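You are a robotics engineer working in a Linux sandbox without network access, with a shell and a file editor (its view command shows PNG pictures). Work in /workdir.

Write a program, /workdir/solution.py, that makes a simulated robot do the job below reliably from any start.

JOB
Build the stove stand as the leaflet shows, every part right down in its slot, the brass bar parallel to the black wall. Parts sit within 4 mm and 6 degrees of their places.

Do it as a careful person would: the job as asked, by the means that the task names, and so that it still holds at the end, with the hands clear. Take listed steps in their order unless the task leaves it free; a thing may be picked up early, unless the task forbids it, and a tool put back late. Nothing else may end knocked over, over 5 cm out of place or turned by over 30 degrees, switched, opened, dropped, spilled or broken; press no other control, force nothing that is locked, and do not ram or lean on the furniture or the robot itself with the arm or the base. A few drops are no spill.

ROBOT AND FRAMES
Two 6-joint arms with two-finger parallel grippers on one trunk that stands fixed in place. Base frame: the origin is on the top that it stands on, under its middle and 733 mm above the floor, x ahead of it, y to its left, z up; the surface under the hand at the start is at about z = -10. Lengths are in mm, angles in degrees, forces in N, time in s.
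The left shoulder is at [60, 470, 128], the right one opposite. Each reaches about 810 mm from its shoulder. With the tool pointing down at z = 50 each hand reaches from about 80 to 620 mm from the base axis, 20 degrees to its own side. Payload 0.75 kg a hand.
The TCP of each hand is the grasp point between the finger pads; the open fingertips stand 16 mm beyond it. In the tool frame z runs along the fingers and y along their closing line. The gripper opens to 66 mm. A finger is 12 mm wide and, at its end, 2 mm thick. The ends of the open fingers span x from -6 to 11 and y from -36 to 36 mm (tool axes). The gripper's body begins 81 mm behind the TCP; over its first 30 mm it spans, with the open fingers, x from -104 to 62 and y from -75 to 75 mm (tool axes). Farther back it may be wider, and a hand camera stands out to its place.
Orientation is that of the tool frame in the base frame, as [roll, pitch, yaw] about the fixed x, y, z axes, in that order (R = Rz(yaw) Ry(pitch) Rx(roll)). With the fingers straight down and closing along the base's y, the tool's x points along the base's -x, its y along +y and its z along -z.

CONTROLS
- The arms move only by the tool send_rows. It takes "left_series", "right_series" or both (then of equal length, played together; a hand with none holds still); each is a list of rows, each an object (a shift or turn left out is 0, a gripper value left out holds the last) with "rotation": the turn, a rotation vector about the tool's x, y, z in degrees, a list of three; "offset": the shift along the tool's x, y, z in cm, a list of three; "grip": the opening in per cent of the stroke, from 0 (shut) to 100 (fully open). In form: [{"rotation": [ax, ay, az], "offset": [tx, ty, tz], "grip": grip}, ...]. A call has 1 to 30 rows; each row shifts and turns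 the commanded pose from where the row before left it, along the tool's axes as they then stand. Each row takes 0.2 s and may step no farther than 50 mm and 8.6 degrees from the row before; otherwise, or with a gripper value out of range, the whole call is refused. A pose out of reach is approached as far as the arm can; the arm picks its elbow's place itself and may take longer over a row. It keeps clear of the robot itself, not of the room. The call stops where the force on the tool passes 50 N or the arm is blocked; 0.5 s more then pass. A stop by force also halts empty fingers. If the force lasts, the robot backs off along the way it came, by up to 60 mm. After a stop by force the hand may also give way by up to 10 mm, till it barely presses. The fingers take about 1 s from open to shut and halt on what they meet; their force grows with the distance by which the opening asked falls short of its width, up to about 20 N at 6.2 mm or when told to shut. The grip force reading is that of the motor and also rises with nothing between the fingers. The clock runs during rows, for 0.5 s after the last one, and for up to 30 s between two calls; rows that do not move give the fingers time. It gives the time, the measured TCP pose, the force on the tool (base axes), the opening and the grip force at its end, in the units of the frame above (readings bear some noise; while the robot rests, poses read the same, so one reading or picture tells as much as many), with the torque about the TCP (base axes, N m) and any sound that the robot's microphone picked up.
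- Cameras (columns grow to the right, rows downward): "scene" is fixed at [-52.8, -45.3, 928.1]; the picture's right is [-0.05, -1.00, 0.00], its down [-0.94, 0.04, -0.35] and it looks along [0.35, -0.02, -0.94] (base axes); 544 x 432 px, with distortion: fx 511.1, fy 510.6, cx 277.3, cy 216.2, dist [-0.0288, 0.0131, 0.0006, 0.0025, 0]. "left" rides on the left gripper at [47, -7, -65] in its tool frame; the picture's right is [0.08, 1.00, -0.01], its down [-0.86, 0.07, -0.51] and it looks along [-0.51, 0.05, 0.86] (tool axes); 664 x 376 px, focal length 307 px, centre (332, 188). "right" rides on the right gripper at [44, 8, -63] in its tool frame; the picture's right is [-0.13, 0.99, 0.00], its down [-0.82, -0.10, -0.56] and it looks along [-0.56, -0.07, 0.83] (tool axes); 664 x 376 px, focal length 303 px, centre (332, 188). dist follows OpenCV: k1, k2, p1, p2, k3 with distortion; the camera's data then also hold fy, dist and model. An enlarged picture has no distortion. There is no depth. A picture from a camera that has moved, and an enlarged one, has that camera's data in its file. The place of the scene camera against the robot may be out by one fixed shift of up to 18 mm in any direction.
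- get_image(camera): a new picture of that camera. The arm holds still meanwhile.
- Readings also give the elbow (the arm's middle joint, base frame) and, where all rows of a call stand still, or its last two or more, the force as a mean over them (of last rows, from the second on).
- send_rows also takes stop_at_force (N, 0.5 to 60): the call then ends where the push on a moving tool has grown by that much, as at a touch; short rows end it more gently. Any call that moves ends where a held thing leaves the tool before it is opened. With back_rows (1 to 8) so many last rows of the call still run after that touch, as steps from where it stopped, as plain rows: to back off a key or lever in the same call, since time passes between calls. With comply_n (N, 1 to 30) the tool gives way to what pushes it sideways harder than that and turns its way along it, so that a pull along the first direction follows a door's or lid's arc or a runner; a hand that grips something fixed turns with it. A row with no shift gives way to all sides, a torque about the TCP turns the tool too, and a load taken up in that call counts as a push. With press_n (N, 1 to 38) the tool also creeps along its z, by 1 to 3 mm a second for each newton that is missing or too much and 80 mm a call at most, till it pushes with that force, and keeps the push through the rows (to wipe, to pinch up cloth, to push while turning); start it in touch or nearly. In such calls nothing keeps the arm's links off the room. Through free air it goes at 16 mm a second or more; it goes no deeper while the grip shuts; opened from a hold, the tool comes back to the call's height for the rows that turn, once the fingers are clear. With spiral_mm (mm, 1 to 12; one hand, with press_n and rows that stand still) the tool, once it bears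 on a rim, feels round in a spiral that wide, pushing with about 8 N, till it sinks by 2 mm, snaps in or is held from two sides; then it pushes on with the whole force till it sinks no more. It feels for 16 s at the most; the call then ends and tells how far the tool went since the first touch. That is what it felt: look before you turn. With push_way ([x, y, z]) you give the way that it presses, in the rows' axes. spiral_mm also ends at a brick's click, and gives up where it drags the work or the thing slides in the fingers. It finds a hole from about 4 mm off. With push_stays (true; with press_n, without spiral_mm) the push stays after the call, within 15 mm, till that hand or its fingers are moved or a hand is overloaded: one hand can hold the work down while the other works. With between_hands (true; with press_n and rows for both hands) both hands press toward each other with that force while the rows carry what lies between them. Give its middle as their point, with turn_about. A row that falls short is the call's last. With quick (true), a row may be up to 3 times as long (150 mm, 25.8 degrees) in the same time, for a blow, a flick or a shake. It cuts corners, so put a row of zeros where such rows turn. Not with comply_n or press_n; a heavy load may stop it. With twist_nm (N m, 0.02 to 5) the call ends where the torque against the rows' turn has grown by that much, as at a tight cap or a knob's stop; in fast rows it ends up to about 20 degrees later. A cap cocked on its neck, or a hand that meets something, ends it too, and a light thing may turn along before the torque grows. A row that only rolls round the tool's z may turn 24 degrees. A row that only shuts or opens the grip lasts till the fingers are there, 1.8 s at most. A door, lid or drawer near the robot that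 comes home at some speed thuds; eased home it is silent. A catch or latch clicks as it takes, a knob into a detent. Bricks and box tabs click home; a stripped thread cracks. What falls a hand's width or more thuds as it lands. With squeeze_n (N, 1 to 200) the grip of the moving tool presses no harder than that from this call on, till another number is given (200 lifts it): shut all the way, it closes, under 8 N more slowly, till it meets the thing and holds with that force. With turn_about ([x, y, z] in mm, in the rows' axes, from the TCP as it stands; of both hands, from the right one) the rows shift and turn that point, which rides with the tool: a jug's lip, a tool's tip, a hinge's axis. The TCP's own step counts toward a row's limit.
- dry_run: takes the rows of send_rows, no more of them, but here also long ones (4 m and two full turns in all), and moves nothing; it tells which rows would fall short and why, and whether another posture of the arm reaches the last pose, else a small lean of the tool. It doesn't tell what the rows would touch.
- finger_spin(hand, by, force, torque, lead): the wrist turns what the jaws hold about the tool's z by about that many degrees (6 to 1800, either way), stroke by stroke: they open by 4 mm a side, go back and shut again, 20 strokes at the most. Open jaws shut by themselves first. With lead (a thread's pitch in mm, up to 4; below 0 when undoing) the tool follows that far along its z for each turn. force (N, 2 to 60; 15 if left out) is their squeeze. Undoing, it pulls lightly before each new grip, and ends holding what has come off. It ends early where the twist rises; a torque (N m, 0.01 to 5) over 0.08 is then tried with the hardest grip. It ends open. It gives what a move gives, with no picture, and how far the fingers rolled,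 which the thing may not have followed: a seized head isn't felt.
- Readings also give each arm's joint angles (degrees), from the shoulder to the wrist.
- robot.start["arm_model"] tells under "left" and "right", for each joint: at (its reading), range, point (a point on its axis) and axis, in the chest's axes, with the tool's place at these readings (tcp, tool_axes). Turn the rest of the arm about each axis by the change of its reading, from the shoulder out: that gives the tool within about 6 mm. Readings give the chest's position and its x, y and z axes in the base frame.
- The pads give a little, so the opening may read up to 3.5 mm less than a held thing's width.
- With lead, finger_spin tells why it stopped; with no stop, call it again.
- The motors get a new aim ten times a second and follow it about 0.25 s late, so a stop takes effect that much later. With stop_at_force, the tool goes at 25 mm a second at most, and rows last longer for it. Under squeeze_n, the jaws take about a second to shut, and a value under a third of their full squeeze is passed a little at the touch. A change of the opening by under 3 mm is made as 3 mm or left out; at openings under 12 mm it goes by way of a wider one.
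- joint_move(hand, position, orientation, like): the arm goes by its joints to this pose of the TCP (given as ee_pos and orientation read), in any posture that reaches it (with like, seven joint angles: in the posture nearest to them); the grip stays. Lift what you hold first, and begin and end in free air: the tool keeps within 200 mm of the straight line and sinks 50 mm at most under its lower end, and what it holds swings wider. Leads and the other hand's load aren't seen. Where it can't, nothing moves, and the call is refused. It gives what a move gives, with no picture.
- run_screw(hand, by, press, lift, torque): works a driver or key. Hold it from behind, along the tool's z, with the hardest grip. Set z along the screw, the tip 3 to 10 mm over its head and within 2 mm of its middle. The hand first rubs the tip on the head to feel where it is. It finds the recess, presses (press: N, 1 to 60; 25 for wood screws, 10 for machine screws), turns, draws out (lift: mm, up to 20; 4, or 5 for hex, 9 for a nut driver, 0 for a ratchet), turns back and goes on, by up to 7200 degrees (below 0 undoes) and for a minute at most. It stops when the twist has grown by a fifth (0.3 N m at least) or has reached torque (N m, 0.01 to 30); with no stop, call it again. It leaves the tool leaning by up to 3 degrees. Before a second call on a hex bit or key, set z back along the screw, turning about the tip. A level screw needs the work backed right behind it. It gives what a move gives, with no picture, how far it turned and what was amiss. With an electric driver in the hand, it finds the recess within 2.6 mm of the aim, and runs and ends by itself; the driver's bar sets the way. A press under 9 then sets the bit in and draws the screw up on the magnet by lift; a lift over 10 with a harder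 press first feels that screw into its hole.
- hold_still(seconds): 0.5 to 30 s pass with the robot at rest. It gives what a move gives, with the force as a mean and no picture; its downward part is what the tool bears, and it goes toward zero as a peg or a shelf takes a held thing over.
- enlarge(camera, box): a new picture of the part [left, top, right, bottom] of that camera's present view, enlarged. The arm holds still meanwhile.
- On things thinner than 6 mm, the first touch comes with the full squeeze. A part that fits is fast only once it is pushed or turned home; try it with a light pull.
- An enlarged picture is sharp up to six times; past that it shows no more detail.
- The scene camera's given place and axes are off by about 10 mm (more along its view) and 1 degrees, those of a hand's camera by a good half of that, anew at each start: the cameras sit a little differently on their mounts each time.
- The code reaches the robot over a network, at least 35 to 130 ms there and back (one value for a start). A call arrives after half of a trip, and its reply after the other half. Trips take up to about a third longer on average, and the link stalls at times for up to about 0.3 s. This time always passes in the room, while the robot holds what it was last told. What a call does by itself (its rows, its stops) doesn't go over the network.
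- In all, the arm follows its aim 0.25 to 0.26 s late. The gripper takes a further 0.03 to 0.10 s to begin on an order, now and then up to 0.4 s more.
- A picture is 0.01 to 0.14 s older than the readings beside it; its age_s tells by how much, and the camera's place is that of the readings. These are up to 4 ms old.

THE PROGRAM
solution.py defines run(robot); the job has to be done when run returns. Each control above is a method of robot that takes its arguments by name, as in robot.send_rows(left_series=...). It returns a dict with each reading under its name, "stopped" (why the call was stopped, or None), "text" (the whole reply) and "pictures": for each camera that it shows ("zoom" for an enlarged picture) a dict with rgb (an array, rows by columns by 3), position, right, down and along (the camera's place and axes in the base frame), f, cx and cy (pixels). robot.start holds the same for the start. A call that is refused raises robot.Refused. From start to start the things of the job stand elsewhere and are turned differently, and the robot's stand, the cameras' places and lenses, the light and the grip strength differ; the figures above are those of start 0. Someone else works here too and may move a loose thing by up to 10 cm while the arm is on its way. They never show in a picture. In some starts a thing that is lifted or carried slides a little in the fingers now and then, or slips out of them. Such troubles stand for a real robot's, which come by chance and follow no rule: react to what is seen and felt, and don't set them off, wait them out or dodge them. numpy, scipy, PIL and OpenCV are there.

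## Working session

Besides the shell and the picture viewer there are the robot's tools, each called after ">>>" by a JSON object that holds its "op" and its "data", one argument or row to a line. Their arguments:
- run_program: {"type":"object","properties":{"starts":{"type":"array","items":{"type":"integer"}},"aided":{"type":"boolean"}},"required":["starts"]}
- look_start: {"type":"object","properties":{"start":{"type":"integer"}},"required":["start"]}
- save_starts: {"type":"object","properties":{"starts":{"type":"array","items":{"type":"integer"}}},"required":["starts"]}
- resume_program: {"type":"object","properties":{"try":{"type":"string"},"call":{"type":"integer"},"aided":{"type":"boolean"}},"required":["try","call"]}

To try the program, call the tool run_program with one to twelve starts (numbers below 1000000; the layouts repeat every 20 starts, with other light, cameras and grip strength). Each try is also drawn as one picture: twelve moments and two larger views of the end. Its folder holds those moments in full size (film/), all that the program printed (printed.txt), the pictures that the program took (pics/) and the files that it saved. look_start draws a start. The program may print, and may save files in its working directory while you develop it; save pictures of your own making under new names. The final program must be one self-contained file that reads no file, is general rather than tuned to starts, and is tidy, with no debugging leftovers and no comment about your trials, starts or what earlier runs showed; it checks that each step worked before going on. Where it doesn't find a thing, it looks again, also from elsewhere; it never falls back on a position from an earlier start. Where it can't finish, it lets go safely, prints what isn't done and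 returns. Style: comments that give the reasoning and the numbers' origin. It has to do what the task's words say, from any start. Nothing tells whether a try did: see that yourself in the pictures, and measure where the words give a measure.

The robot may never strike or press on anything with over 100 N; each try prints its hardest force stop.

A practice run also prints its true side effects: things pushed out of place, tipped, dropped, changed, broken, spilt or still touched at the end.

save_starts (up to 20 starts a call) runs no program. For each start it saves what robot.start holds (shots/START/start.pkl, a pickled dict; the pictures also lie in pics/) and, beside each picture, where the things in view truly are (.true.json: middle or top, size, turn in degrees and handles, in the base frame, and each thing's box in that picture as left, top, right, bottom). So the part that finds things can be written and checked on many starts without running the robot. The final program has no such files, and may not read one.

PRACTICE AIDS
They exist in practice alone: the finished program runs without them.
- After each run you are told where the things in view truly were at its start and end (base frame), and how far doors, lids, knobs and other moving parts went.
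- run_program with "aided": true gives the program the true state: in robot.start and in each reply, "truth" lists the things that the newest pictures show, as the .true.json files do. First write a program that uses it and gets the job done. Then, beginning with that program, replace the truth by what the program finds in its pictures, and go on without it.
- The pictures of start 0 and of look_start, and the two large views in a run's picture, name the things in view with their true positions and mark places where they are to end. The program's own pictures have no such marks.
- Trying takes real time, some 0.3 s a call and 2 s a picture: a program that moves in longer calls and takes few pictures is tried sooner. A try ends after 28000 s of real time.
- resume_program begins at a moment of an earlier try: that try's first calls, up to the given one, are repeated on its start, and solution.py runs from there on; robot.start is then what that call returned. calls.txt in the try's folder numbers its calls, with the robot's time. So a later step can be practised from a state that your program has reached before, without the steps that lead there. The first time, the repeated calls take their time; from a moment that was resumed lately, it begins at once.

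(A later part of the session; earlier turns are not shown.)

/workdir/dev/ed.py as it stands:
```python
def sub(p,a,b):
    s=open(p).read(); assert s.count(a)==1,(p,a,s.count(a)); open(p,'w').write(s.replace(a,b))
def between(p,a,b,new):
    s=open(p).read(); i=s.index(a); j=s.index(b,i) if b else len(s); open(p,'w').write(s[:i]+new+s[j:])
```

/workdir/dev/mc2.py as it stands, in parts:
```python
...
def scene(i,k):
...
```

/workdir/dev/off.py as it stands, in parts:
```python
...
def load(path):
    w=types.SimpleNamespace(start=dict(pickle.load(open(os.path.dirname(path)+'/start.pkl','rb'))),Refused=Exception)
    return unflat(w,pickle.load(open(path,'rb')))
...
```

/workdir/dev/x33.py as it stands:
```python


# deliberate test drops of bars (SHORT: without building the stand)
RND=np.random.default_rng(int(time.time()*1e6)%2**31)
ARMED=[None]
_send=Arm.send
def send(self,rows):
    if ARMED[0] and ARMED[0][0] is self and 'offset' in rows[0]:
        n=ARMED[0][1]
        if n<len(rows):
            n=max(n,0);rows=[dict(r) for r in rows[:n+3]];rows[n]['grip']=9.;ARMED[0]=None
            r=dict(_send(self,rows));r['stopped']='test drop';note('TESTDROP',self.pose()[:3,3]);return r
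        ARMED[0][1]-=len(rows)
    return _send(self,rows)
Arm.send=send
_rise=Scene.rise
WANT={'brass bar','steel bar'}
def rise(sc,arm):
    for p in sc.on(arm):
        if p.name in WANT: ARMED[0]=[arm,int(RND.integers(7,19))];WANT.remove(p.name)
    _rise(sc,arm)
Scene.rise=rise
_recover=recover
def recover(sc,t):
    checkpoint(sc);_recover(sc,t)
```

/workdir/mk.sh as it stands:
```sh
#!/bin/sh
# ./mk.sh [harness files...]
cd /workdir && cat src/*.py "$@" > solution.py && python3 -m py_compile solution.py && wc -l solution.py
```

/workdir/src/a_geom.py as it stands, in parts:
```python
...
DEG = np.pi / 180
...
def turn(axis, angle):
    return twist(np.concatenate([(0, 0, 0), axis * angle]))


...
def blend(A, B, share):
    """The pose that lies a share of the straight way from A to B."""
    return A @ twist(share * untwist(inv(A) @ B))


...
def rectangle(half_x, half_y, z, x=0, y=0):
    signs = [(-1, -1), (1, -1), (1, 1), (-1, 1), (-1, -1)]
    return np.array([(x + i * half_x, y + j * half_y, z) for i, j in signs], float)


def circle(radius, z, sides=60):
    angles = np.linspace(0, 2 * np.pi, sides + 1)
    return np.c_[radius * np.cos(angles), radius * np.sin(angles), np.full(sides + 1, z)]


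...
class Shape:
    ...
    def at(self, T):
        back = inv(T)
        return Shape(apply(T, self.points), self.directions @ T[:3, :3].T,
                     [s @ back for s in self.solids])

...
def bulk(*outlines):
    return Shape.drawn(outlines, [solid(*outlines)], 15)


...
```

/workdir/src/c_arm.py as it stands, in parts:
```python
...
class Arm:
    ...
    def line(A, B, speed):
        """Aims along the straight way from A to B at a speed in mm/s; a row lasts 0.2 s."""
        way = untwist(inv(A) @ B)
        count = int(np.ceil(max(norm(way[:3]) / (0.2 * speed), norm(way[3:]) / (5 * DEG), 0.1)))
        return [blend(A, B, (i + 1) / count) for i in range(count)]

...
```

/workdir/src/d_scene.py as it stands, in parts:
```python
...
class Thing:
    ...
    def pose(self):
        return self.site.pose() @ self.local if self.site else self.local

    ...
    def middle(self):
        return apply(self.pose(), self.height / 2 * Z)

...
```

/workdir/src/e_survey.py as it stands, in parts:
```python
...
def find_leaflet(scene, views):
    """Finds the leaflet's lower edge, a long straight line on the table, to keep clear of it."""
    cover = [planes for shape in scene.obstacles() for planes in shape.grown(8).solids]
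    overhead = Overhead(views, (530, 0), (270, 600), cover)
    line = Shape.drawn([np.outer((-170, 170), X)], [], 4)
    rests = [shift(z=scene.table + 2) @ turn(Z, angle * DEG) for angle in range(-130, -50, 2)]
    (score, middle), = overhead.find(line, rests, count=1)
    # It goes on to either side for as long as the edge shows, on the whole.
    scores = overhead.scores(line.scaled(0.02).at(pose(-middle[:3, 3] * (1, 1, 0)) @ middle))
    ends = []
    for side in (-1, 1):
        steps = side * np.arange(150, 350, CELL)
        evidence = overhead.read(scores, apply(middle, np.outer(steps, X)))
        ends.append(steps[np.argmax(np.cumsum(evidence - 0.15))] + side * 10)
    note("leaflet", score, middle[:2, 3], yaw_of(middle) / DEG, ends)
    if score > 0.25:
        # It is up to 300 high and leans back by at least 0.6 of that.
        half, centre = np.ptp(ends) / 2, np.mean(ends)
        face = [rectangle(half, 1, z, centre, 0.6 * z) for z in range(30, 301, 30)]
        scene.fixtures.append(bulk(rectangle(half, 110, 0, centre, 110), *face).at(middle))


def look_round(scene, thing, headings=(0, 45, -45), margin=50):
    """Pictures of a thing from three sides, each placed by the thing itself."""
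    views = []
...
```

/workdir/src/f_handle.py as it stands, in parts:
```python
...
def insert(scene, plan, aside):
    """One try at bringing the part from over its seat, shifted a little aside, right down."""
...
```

View /workdir/runs/032_start62/film.png

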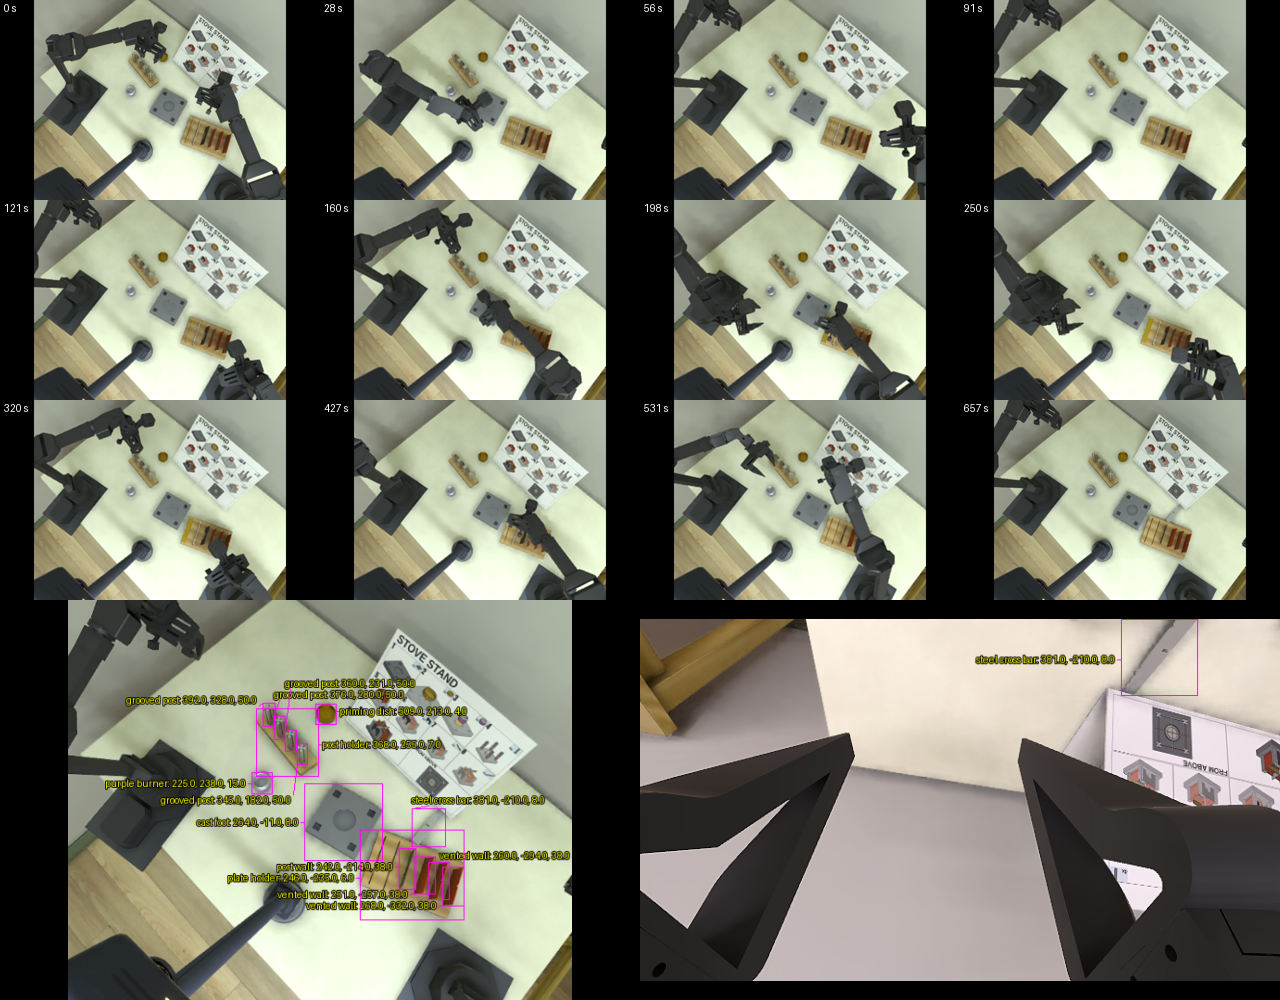

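```bash
cd /workdir && grep -n -B3 -A8 "ROBOT_STANDS" src/a_geom.py; grep -n -A10 "^def bulk" src/a_geom.py; grep -n -A14 "^def distance" src/a_geom.py; ls shots | tr '\n' ' '; python3 - <<'E'
import glob,json,numpy as np,pickle,cv2
rows=[]
for d in sorted(glob.glob('shots/*'),key=lambda p:int(p.split('/')[-1])):
    f=glob.glob(d+'/pics/*scene*.true.json')
    if not f: continue
    t=json.load(open(f[0])); t=t if isinstance(t,list) else t.get('things',t)
    s=pickle.load(open(d+'/start.pkl','rb'))['pictures']['scene']
    R=np.c_[s['right'],s['down'],s['along']]
    xs=np.arange(520,800,2.);ys=np.r_[np.arange(-560,560,8.)]
    P=np.stack(np.meshgrid(xs,ys,[-8.],indexing='ij'),-1)[:,:,0]
    c=(P-s['position'])@R; u=(c[...,:2]/c[...,2:]*s['f']+[s['cx'],s['cy']]).astype(np.float32)
    im=cv2.remap(np.asarray(s['rgb']).astype(np.float32),u[...,0],u[...,1],1,borderValue=(np.nan,)*3)
    g=np.nanpercentile(abs(im[4:]-im[:-4]).sum(2),40,axis=1)
    k=np.nanargmax(g)
    o={x['name']:x['centre'] for x in t}
    print(d,xs[k+2],round(g[k]),'leaf',o.get('leaflet',[0])[0],'max',max(v[0] for n,v in o.items() if n!='leaflet'),max(abs(v[1]) for n,v in o.items() if n!='leaflet'))
E
```

```text
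335-FOREARM = bulk(*(rectangle(42, 48, z) for z in range(-40, 341, 38)))     # from the elbow on
336-# The robot's own standing parts: the scene camera's pole with its base, which leans back from the
337-# origin, and each arm's base plate and column.
338:ROBOT_STANDS = [bulk(circle(60, -10, 12), circle(45, 130, 12)),
339-                bulk(circle(30, 130, 12), circle(30, 450, 12) - 80 * X)] + [
340-    shape.at(shift(y=side * 470)) for side in (-1, 1) for shape in (
341-        bulk(rectangle(155, 123, -10, 5), rectangle(155, 123, 15, 5)),
342-        bulk(circle(75, 0, 12), circle(75, 170, 12)).at(shift(60)))]
331:def bulk(*outlines):
332-    return Shape.drawn(outlines, [solid(*outlines)], 15)
333-
334-
335-FOREARM = bulk(*(rectangle(42, 48, z) for z in range(-40, 341, 38)))     # from the elbow on
336-# The robot's own standing parts: the scene camera's pole with its base, which leans back from the
337-# origin, and each arm's base plate and column.
338-ROBOT_STANDS = [bulk(circle(60, -10, 12), circle(45, 130, 12)),
339-                bulk(circle(30, 130, 12), circle(30, 450, 12) - 80 * X)] + [
340-    shape.at(shift(y=side * 470)) for side in (-1, 1) for shape in (
341-        bulk(rectangle(155, 123, -10, 5), rectangle(155, 123, 15, 5)),
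166:def distance(shape, others):
167-    """How far a shape stays from some others, up to 30 mm."""
168-    result = 30
169-    for other in others:
170-        if np.all(np.maximum(shape.bounds[0] - other.bounds[1],
171-                             other.bounds[0] - shape.bounds[1]) < 30):
172-            result = min(result, clearance(shape.points, other.solids),
173-                         clearance(other.points, shape.solids))
174-    return result
175-
176-
177-# ---------------------------------------------------------------- the kit
178-
179-# The parts in the order of the leaflet's steps.
180-PLATES = ["red wall"] * 3 + ["black wall", "brass bar", "steel bar"]
0 1 10 11 12 13 14 15 16 17 18 19 2 3 4 5 6 7 8 9 shots/0 726.0 17 leaf 538.0 max 394.0 347.0
shots/1 560.0 9 leaf 693.0 max 423.0 381.0
shots/2 640.0 13 leaf 575.0 max 509.0 259.0
shots/3 790.0 5 leaf 648.0 max 409.0 255.0
shots/4 794.0 30 leaf 579.0 max 430.0 275.0
shots/5 704.0 14 leaf 586.0 max 360.0 257.0
shots/6 770.0 6 leaf 699.0 max 388.0 300.0
shots/7 566.0 11 leaf 673.0 max 576.0 395.0
shots/8 776.0 12 leaf 595.0 max 413.0 351.0
shots/9 686.0 33 leaf 558.0 max 395.0 265.0
shots/10 536.0 8 leaf 512.0 max 359.0 277.0
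shots/11 792.0 13 leaf 725.0 max 530.0 371.0
shots/12 688.0 12 leaf 474.0 max 340.0 280.0
shots/13 770.0 27 leaf 617.0 max 440.0 376.0
shots/14 762.0 13 leaf 0 max 444.0 465.0
shots/15 638.0 12 leaf 706.0 max 530.0 360.0
shots/16 652.0 6 leaf 687.0 max 404.0 411.0
shots/17 756.0 5 leaf 606.0 max 370.0 344.0
shots/18 538.0 14 leaf 586.0 max 340.0 399.0
shots/19 714.0 34 leaf 596.0 max 375.0 395.0
```

```bash
cd /workdir && python3 - <<'E'
import glob,json,numpy as np,pickle,cv2
ims=[]
for k in range(20):
    d=f'shots/{k}'
    s=pickle.load(open(d+'/start.pkl','rb'))['pictures']['scene']
    R=np.c_[s['right'],s['down'],s['along']]
    xs=np.arange(900,0,-5.);ys=np.arange(800,-800,-5.)
    P=np.stack(np.meshgrid(xs,ys,[-8.],indexing='ij'),-1)[:,:,0]
    c=(P-s['position'])@R; u=(c[...,:2]/c[...,2:]*s['f']+[s['cx'],s['cy']]).astype(np.float32)
    im=cv2.remap(np.asarray(s['rgb']),u[...,0],u[...,1],1)[...,::-1].copy()
    for x in (600,700,800): cv2.line(im,(0,(900-x)//5),(14,(900-x)//5),(0,0,255)); cv2.putText(im,str(x),(15,(900-x)//5+4),0,.3,(0,0,255))
    cv2.putText(im,str(k),(290,170),0,.5,(0,255,255))
    ims.append(im)
cv2.imwrite('/tmp/tables.png',np.vstack([np.hstack(ims[i:i+4]) for i in range(0,20,4)]))
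E
```

```text
(no output)
```

View /tmp/tables.png

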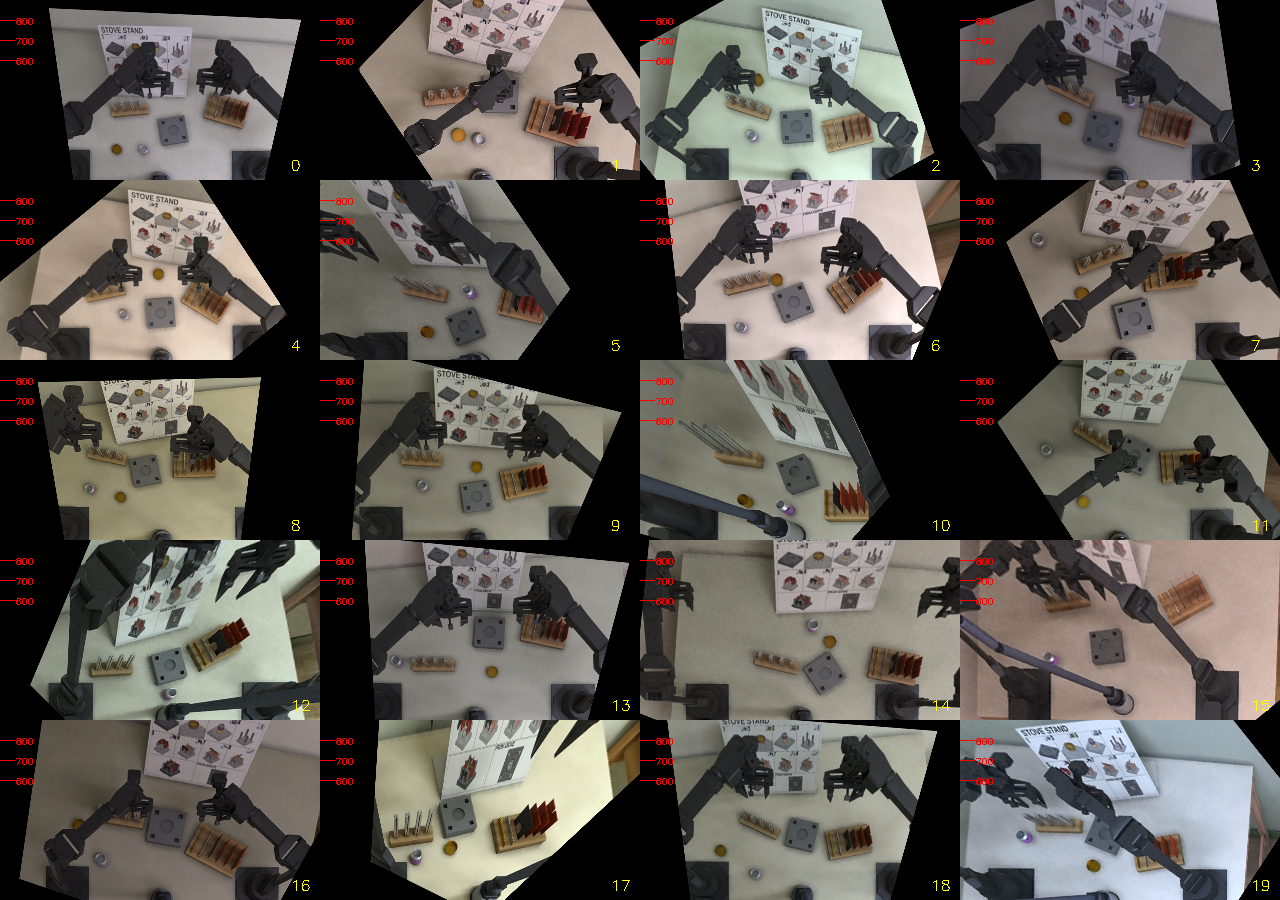

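```bash
cd /workdir && python3 - <<'E'
import glob,json,numpy as np,pickle,cv2,re
ims=[]
for k in range(20):
    d=[p for p in sorted(glob.glob('runs/02[68]_start*')) if int(p.split('start')[1])%20==k][0]
    s=pickle.load(open(d+'/start.pkl','rb'))['pictures']['scene']
    l=[x for x in open(d+'/log.txt') if '] leaflet' in x][0]
    n=[float(x) for x in re.findall(r'-?\d+\.?\d*',l.split('leaflet')[1])]
    R=np.c_[s['right'],s['down'],s['along']]
    xs=np.arange(950,50,-5.);ys=np.arange(800,-800,-5.)
    P=np.stack(np.meshgrid(xs,ys,[-8.],indexing='ij'),-1)[:,:,0]
    c=(P-s['position'])@R; u=(c[...,:2]/c[...,2:]*s['f']+[s['cx'],s['cy']]).astype(np.float32)
    im=cv2.remap(np.asarray(s['rgb']),u[...,0],u[...,1],1)[...,::-1].copy()
    im=np.clip(im*(200/np.percentile(im,80)),0,255).astype(np.uint8)
    a=np.radians((n[3]-90)/2);t=np.array([np.cos(a),np.sin(a)]);m=np.array(n[1:3])+190*np.array([-t[1],t[0]])
    for q in np.arange(-900,900,25):
        p=m+q*t;cv2.circle(im,(int((800-p[1])/5),int((950-p[0])/5)),0,(0,0,255),2)
    cv2.putText(im,str(k),(290,170),0,.5,(0,255,255))
    ims.append(im)
cv2.imwrite('/tmp/tables2.png',np.vstack([np.hstack(ims[i:i+4]) for i in range(0,20,4)]))
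E
```

```text
(no output)
```

View /tmp/tables2.png

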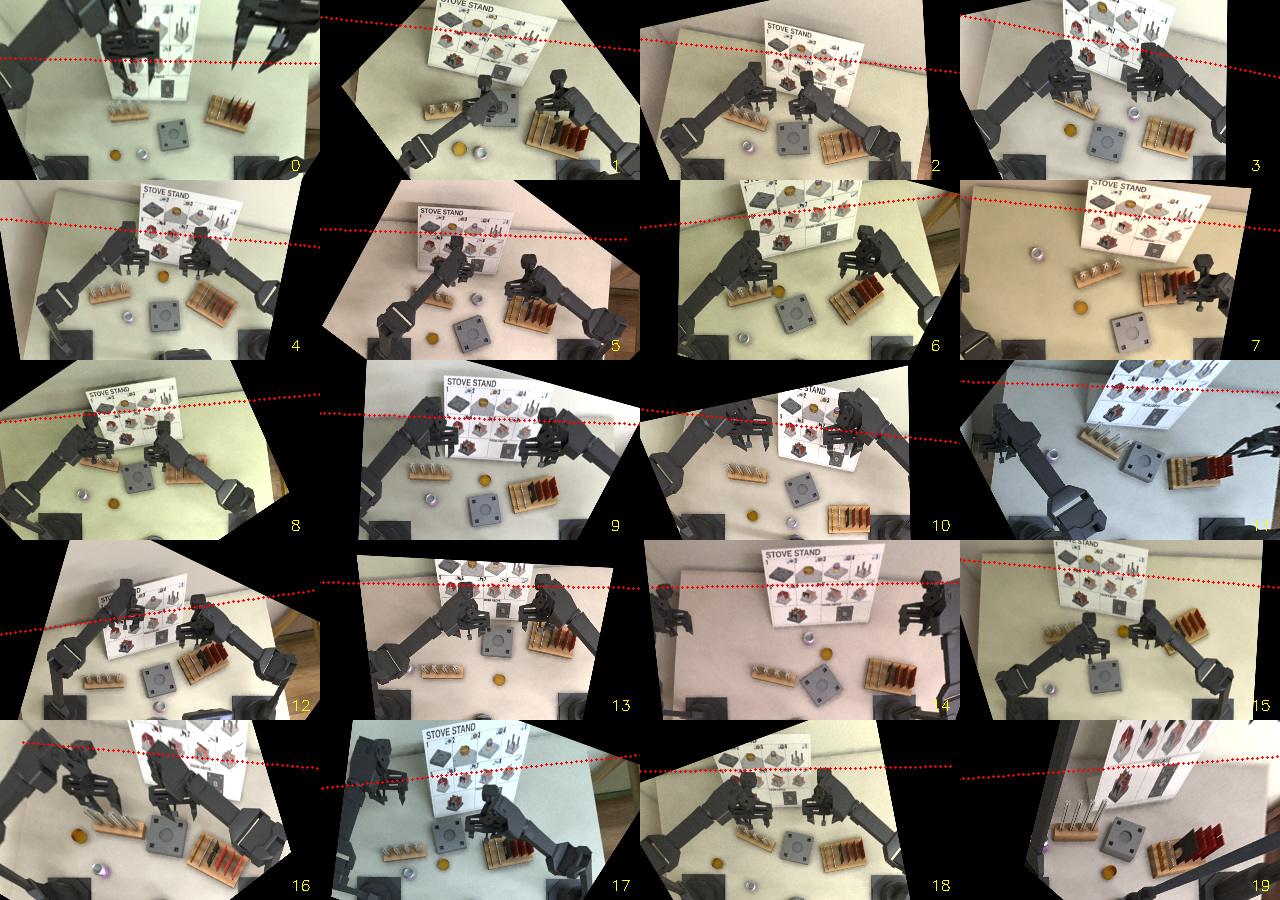

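```bash
cd /workdir && python3 - <<'E'
import sys; sys.path.insert(0,'dev')
from ed import *
sub('src/e_survey.py','''        scene.fixtures.append(bulk(rectangle(half, 110, 0, centre, 110), *face).at(middle))
''','''        scene.fixtures.append(bulk(rectangle(half, 110, 0, centre, 110), *face).at(middle))
        # The room's wall is 220 to 260 behind that edge, and less askew.
        square = blend(middle, pose(middle[:3, 3]) @ turn(Z, -90 * DEG), 0.5)
        scene.fixtures.append(bulk(*(rectangle(900, 100, z, 0, 290) for z in (0, 600))).at(square))
''')
E
grep -n "PLAN brass" runs/031_start121/log.txt; awk '/PLAN brass/{p=1} /PLAN steel/{p=0} p' runs/031_start121/log.txt | grep -E "PLAN| at |shut|grip|tops|aligned|ENTRY|down|centre|home|seated|TROUBLE" | cut -c1-170 | head -70
```

```text
635:[464] PLAN brass bar right 0.07 -0.0
790:[563] PLAN brass bar right 0.06 -22.48
[464] PLAN brass bar right 0.07 -0.0
[473] at [-0.47  0.35  0.11  0.    0.18 -0.15]
[474] shut [-0.55  0.02  0.54  0.09 -0.03 -0.07] 2.0 2.85
[479] grip bar [ 1.73  0.09 -0.56  0.2  -0.69 -0.08] [0.84, 0.84, 0.84]
[482] grip bar [ 1.61  0.24  0.38  0.5  -0.45 -0.32] [0.88, 0.88, 0.88]
[482] tops wall [array([58.06,  0.01,  0.11]), array([-59.11,  -2.29,   1.03])]
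[482] tops wall [array([ -1.16, -57.62,  -0.91]), array([-0.43, 59.  ,  0.89])]
[486] aligned [-0.5   0.1   2.64 -0.06  0.51  0.08] [0. 0. 0.]
[487] ENTRY bar True [ 0.14 -1.16 -3.92 -0.36  0.5   0.23] [0.8 0.8 6.6]
[488] down [  2.2   -1.12 -10.6   -1.01   0.28   0.23] 13.68 3.1 [-1.2  1.4 12.3]
[489] down [  3.06  -1.4  -10.86  -1.11   0.19   0.34] 13.68 5.93 [-1.4  1.5 15. ]
[490] down [  3.5   -1.66 -11.02  -1.21   0.09   0.35] 13.68 8.61 [-1.3  1.1 17.7]
[491] down [  4.02  -1.99 -10.9   -1.61  -0.1    0.48] 13.68 11.42 [-1.6  0.5 19.2]
[492] centre [-0.53 -2.72  3.04 -2.18 -0.29  1.59] [ 0.9  3.8 18. ]
[493] centre [-2.11 -2.63  3.12 -2.38 -0.39  1.52] [ 1.7  5.9 18.1]
[494] centre [-2.1  -2.39  3.14 -2.49 -0.39  1.43] [ 1.9  6.3 18.8]
[496] home? 0.38 0.91
[496] seated? brass bar [-1.04 -1.65  5.56] [-2.78  7.16  1.41]
[500] grip bar [ 0.49  0.1   0.54  0.44  5.85 -0.02] [0.88, 0.88, 0.88]
[500] tops wall [array([58.11, -0.16,  0.17]), array([-58.96,  -2.67,   0.9 ])]
[500] tops wall [array([ -1.34, -57.7 ,  -0.96]), array([-0.32, 58.98,  0.88])]
[506] aligned [ 0.15  0.24  5.24  0.16 -0.62 -0.19] [-0.85 -0.11 -0.  ]
[507] ENTRY bar True [ 0.16 -0.73 -5.8  -0.21 -0.64  0.02] [0.4 1.3 5.6]
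[508] down [  0.64  -1.09 -11.49  -0.31  -0.67   0.03] 13.68 2.18 [-0.2  0.6  7.6]
[509] down [  2.09  -1.37 -11.46  -0.42  -0.76   0.12] 13.68 4.41 [ 0.5  2.2 12.2]
[510] down [  4.3   -1.64 -11.73  -0.96  -0.96   0.1 ] 13.68 6.38 [-0.1  3.  14.9]
[511] centre [-0.3  -2.19  2.46 -1.09 -1.05  1.25] [ 1.8  5.7 14.5]
[512] centre [-1.5  -1.96  2.55 -1.38 -1.15  1.25] [ 3.   7.5 13.6]
[513] centre [-1.36 -1.78  2.49 -1.48 -1.25  1.25] [ 3.2  6.8 13. ]
[515] home? 0.33 0.91
[515] seated? brass bar [-0.71 -0.94  5.88] [-1.75  6.99  1.35]
[519] grip bar [-0.87  0.09  0.78  0.47 12.89  0.03] [0.86, 0.85, 0.84]
[519] tops wall [array([58.05, -0.16,  0.22]), array([-58.93,  -2.67,   0.75])]
[519] tops wall [array([ -1.06, -57.68,  -1.03]), array([-0.34, 59.09,  0.82])]
[522] aligned [-0.4  -0.37  3.39  0.35 -0.12 -0.07] [0. 0. 0.]
[523] ENTRY bar True [-0.58 -0.96 -4.18  0.07 -0.05 -0.06] [0.3 2.3 6.2]
[524] down [  0.63  -1.41 -11.28  -0.43  -0.17  -0.1 ] 13.68 2.4 [-0.3  0.2  8.2]
[525] down [  0.77  -1.41 -11.28  -0.43  -0.17  -0.1 ] 13.68 4.8 [-1.4 -0.8  8.7]
[526] down [  3.07  -1.44 -11.55  -0.65  -0.57  -0.01] 13.68 6.94 [-0.1  0.4 15. ]
[527] down [  3.45  -1.61 -11.61  -0.76  -0.67  -0.02] 13.68 9.03 [-0.6  0.9 17.4]
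[528] centre [ 0.25 -2.98  2.69 -1.28 -0.76  1.31] [ 1.5  3.9 16.4]
[529] centre [-2.01 -2.78  2.58 -1.53 -0.85  1.28] [ 3.   5.6 15.8]
[530] centre [-2.44 -2.06  2.45 -1.74 -0.95  1.16] [ 4.1  7.  16. ]
[532] home? 0.3 0.9
[532] seated? brass bar [-2.62 -1.44  5.56] [-2.02  6.09  1.34]
[536] grip bar [-2.13  0.05  1.    0.52 19.65  0.08] [0.86, 0.85, 0.85]
[536] tops wall [array([58.19, -0.68,  0.21]), array([-58.66,  -2.33,   0.56])]
[536] tops wall [array([ -0.92, -57.69,  -0.98]), array([-0.34, 59.1 ,  0.85])]
[540] aligned [-0.22 -0.3   4.17 -0.06 -0.29  0.05] [-1.55  0.28 -0.  ]
[541] ENTRY bar True [-0.94 -1.91 -5.7  -0.4  -0.12  0.01] [1.2 1.7 4.8]
[542] down [ -0.42  -1.93 -11.16  -0.58  -0.15   0.07] 13.68 2.51 [-0.3 -0.6  7. ]
[543] down [  1.11  -2.01 -11.46  -0.7   -0.45   0.06] 13.68 4.74 [-0.5 -0.8  8.8]
[544] down [  3.31  -2.25 -11.52  -0.92  -0.86   0.02] 13.68 6.92 [ 0.1  0.4 13.7]
[545] down [  3.62  -2.4  -11.56  -1.1   -0.95   0.07] 13.68 9.07 [ 1.1 -0.1 16.7]
[546] centre [ 1.27 -2.71  2.38 -1.49 -1.24  0.96] [ 1.4  4.2 14.7]
[547] centre [-1.05 -2.35  2.55 -1.77 -1.23  0.68] [ 2.5  6.3 13.8]
[548] centre [-2.61  0.9  -0.36 -1.22 -1.1   0.01] [2.3 3.3 8.1]
[550] home? 0.41 0.77
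[550] seated? brass bar [-2.84  2.27  1.42] [-1.28  2.76  0.07]
[554] grip bar [-1.81  0.08  0.66  0.53 22.48  0.02] [0.88, 0.88, 0.71]
[554] tops wall [array([58.09, -0.72,  0.23]), array([-58.69,  -2.83,   0.46])]
[554] tops wall [array([ -0.92, -57.71,  -1.01]), array([-0.19, 59.29,  0.77])]
[555] aligned [-0.21 -0.35  5.47 -0.41 -0.17 -0.08] [-0.28  0.37 -0.  ]
[556] ENTRY bar True [ 0.28 -0.91 -5.8  -0.5  -0.13 -0.08] [-0.1  0.3  5.7]
[557] down [ 2.15 -0.9  -9.9  -0.78 -0.35  0.01] 13.68 3.8 [ 0.  -0.8 11.7]
[558] down [  3.86  -1.24 -10.18  -1.07  -0.65   0.02] 13.68 7.34 [-1.3 -0.5 13.6]
[559] down [  4.54  -1.65 -10.45  -1.16  -1.05   0.11] 13.68 10.62 [-1.6 -2.6 17.9]
[560] TROUBLE the brass bar doesn't go in
[563] PLAN brass bar right 0.06 -22.48
[566] grip bar [-3.22  0.06  2.46  0.72 29.56 -0.07] [0.83, 0.83, 0.82]
```

```bash
cd /workdir && awk '/\[563\]/{p=1} p' runs/031_start121/log.txt | grep -E "PLAN| at |shut|grip|tops|aligned|ENTRY|down|centre|home|seated|TROUBLE" | cut -c1-170 | head -50; grep -E "seated\? (red|black)" runs/031_start121/log.txt; grep -E "^\[482\]" runs/031_start121/log.txt; ls runs/031_start121/ov | grep -E "^048[12]"; grep -n -B3 -A12 "^PLAY\|^SLACK" src/a_geom.py; grep -n "NOTCH" src/a_geom.py
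```

```text
[563] PLAN brass bar right 0.06 -22.48
[566] grip bar [-3.22  0.06  2.46  0.72 29.56 -0.07] [0.83, 0.83, 0.82]
[569] grip bar [-2.98  0.07  2.21  0.72 29.58 -0.09] [0.87, 0.87, 0.87]
[569] tops wall [array([58.19, -0.78,  0.01]), array([-58.68,  -2.97,   0.38])]
[569] tops wall [array([ -0.83, -57.86,  -0.92]), array([-0.21, 59.54,  0.38])]
[570] aligned [-0.23  0.18  4.1   0.04  0.11 -0.1 ] [0. 0. 0.]
[571] ENTRY bar True [-0.72  0.22 -4.91  0.11  0.23 -0.36] [-0.9  0.1  5.2]
[572] down [ -0.17   0.25 -14.29   0.     0.08   0.04] 13.68 0 [0.3 0.3 3.4]
[573] centre [ 0.47 -2.08 -0.58 -0.06 -0.03  0.82] [ 1.3 -0.2  6.3]
[574] centre [ 0.89 -1.49 -0.89 -0.05 -0.26  0.41] [2.8 4.  7.7]
[575] centre [-1.5  -0.92 -1.03 -0.14 -0.27  0.09] [3.  4.3 7.5]
[577] home? 0.9 0.88
[582] seated? brass bar [-0.8  -0.03 -0.75] [ 0.96 -0.43 -0.89]
[582] seated? steel bar [121.51 268.81 -82.07] [  0.84  -0.44 -60.19]
[582] PLAN steel bar right 0.04 -0.0
[592] at [ 0.12  1.18 -0.89 -0.23 -0.27 -0.16]
[593] shut [ 0.17  0.68 -0.61 -0.23 -0.37 -0.07] 2.0 2.85
[597] grip bar [-0.13  0.05 -0.11  0.4   0.34  0.01] [0.86, 0.88, 0.88]
[600] grip bar [-0.31 -0.01 -0.15 -0.5   0.18  0.01] [0.84, 0.86, 0.85]
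[600] tops wall [array([60.56, -0.  , -1.  ]), array([-59.47,   0.25,   0.35])]
[600] tops bar [array([ 0.11, -0.12, 11.1 ])]
[602] aligned [ 0.32 -0.54 14.17  0.16  0.3  -0.02] [0. 0. 0.]
[603] ENTRY bar True [-0.52 -0.55 -8.1   0.13  0.33  0.21] [1.3 2.6 1.4]
[604] down [  0.68   0.42 -12.01   0.24   0.1    0.11] 13.68 1.67 [1.3 2.3 4.9]
[606] home? 0.83 0.84
[611] seated? steel bar [0.37 0.59 0.72] [ 0.98  0.04 -0.15]
[617] seated? dish [ 0.97 -0.27 -0.34] [-0.11  0.24 -0.  ]
[617] seated? burner [-0.29 -2.35 -0.34] [-0.11  0.4   0.  ]
[617] seated? post [ 0.2   0.36 -0.39] [-0.49 -0.14 -0.13]
[617] seated? post [-0.66  0.42 -0.88] [-0.65  0.19 -0.28]
[617] seated? post [-0.34 -0.01 -0.91] [ 0.19  0.7  -0.87]
[617] seated? post [ 0.41 -0.32 -0.52] [ 0.52 -0.04 -0.16]
[617] seated? red wall [ 0.56  0.2  -1.1 ] [-1.31 -0.32  1.23]
[617] seated? red wall [-0.06 -0.19  0.24] [0.17 0.74 0.23]
[617] seated? red wall [2.11 0.26 0.42] [-0.43 -0.06  0.33]
[617] seated? black wall [-0.41  0.27 -0.17] [0.4 0.3 0.3]
[617] seated? brass bar [-0.74 -0.96 -0.36] [-0.5  -0.12 -0.  ]
[617] seated? steel bar [ 0.54 -0.55  0.51] [-0.55 -0.33  0.8 ]
[332] seated? red wall [-335.14  292.41  -17.18] [ 1.67 -0.19 30.62]
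[367] seated? red wall [-0.12 -1.16 -0.55] [ 1.12  0.06 -0.28]
[367] seated? red wall [231.58 392.16 -26.1 ] [  0.09   0.06 -59.37]
[399] seated? red wall [-0.94 -0.51  0.23] [-0.15  0.26 -0.53]
[399] seated? red wall [196.64 252.42 -26.52] [  0.76   0.01 -60.01]
[429] seated? red wall [ 0.16 -0.19  1.37] [ 0.35 -0.68 -0.01]
[429] seated? black wall [-290.34   98.15  -22.01] [-2.58 -1.18 30.71]
[464] seated? black wall [-0.54  0.14  0.89] [1.07 0.15 0.2 ]
[617] seated? red wall [ 0.56  0.2  -1.1 ] [-1.31 -0.32  1.23]
[617] seated? red wall [-0.06 -0.19  0.24] [0.17 0.74 0.23]
[617] seated? red wall [2.11 0.26 0.42] [-0.43 -0.06  0.33]
[617] seated? black wall [-0.41  0.27 -0.17] [0.4 0.3 0.3]
[482]     foot [ 0.41  2.08 -1.74 -0.13 -0.2  -1.11] sup 0.72 329
[482]     brass bar [-0.08 -0.19 -8.85 -0.48  0.24  0.32] sup 0.88 255
[482]     brass bar [-0.01 -0.12 -0.85 -0.49  0.23  0.32] sup 0.88 257
[482]     brass bar [ 0.13 -0.05  7.15 -0.47  0.11  0.11] sup 0.88 281
[482] grip bar [ 1.61  0.24  0.38  0.5  -0.45 -0.32] [0.88, 0.88, 0.88]
[482]     red wall [ 0.27 -0.09 -0.11  0.5   0.35  0.72] sup 0.91 126
[482]     red wall [ 0.72  0.1  -0.35 -0.36  1.35 -0.1 ] sup 0.83 55
[482] tops wall [array([58.06,  0.01,  0.11]), array([-59.11,  -2.29,   1.03])]
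[482]     red wall [ 0.79  0.01 -0.36 -0.19  0.33 -0.17] sup 0.87 178
[482]     black wall [ 0.19 -0.3   0.   -0.46 -0.14 -1.15] sup 0.64 120
[482] tops wall [array([ -1.16, -57.62,  -0.91]), array([-0.43, 59.  ,  0.89])]
0481_foot0.jpg
0482_black_wall0.jpg
0482_black_wall1.jpg
0482_brass_bar0.jpg
0482_brass_bar1.jpg
0482_foot0.jpg
0482_red_wall0.jpg
0482_red_wall1.jpg
282-         "post": FOOT_TOP - SOCKET_FLOOR, "wall": SOCKET_FLOOR + POST_HEIGHT - FOOT_TOP,
283-         "bar": NOTCH_DEPTH}
284-# How far a part's ends lie from its middle, and how much they may be off along and across it.
285:SLACK = {"dish": (0, .8, .8), "burner": (0, 1.2, 1.2), "post": (POST_HALF, .7, .7),
286-         "wall": (WALL_HALF, 1, .6), "bar": (SOCKET_OFFSET, .6, .8)}
287:PLAY = {"dish": spread(1, 1, 2, 2, 2, .1), "burner": spread(1.5, 1.5, 2, 2, 2, .1),
288-        "post": spread(1, 1, 1, 1, 1, 4), "wall": spread(1.5, 1, 1, 2.5, .5, .7),
289-        "bar": spread(1.5, 1, 1, 3, .5, .7)}
290-
291-
292-# ---------------------------------------------------------------- the gripper
293-
294-STROKE = 66
295-FINGERTIP = np.array([2.5, 0, 16])      # middle of the fingers' ends in the tool frame
296-JOINT_LEVERS = np.array([500, 400, 300, 200, 200, 100])     # the hand's way per radian, roughly
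297-DOWN = turn(Y, np.pi)                   # fingers straight down, camera towards the base's -x
298-
299-
192:WALL_HALF, WALL_HEIGHT, NOTCH_DEPTH = 47, 70, 12
251:    notch = [(4.9, h), (1.9, h - 3), (1.9, h - NOTCH_DEPTH), (0, h - NOTCH_DEPTH)]
283:         "bar": NOTCH_DEPTH}
```

```bash
cd /workdir && for d in runs/02[68]_start* runs/03[01]_start*; do echo -n "$(basename $d | sed s/.*start//):$(grep -c 'ENTRY bar' $d/log.txt) "; done; echo; for d in runs/02[68]_start* runs/03[01]_start*; do grep -h "seated? .* bar" $d/log.txt | tail -2; done | awk '{gsub(/[][]/," ");print $3,$5,$6,$7,$8,$9,$10}' | python3 -c "
import sys,numpy as np
r=[l.split() for l in sys.stdin]
for n in ('brass','steel'):
    a=np.array([x[1:] for x in r if x[0]==n],float);a=a[abs(a[:,0])<20];print(n,len(a),a.std(0).round(2),abs(a).max(0))"; sed -n 244,270p src/a_geom.py
```

```text
80:2 81:2 82:2 83:2 84:2 85:2 86:2 87:2 88:2 89:0 90:2 91:2 92:2 93:2 94:2 95:0 96:0 97:2 98:2 99:2 100:2 101:2 107:3 108:2 111:2 112:2 113:2 114:2 115:2 116:2 117:2 136:2 120:2 121:7 122:2 123:0 124:2 125:2 126:2 127:2 128:2 129:2 130:2 131:2 
brass 40 [0.64 0.67 0.24 0.48 0.19 0.59] [1.49 1.7  0.48 2.11 0.67 1.84]
steel 40 [0.72 0.73 0.2  0.73 0.2  0.51] [1.48 1.8  0.61 4.   0.55 1.7 ]
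              for i in (-1, 1) for z in (0, height)]
    return Shape.drawn(lines, [block(half_length, PLATE_HALF, 0, height)], 1.6)


def wall_shape(port):
    h = WALL_HEIGHT
    under = [(24, 0)] if port else [(0, 0)]
    notch = [(4.9, h), (1.9, h - 3), (1.9, h - NOTCH_DEPTH), (0, h - NOTCH_DEPTH)]
    return plate_shape(under + [(WALL_HALF, 0), (WALL_HALF, h)] + notch, WALL_HALF, h)


def bar_shape(lap_on_top):
    """A bar with four teeth at each end of its top, and a lap half way through its middle."""
    h = BAR_HEIGHT
    teeth = [p for x in (56, 46, 36, 26) for p in ((x + 3, h), (x, h - 2), (x - 3, h))]
    rest = [(BAR_HALF, 0), (BAR_HALF, h)] + teeth
    if lap_on_top:
        profile = [(0, 0)] + rest + [(3.9, h), (1.8, h - 2), (1.8, h / 2), (0, h / 2)]
    else:
        profile = [(0, h / 2), (1.8, h / 2), (1.8, 2), (3.9, 0)] + rest + [(0, h)]
    return plate_shape(profile, BAR_HALF, h)


SHAPES = {
    "foot": foot_shape(),
    "post holder": holder_shape(105, 30, 22),
    "plate holder": holder_shape(115, 75, 20),
```

```bash
cd /workdir && ./mk.sh dev/h0.py dev/x33.py
```

```text
2257 solution.py
```

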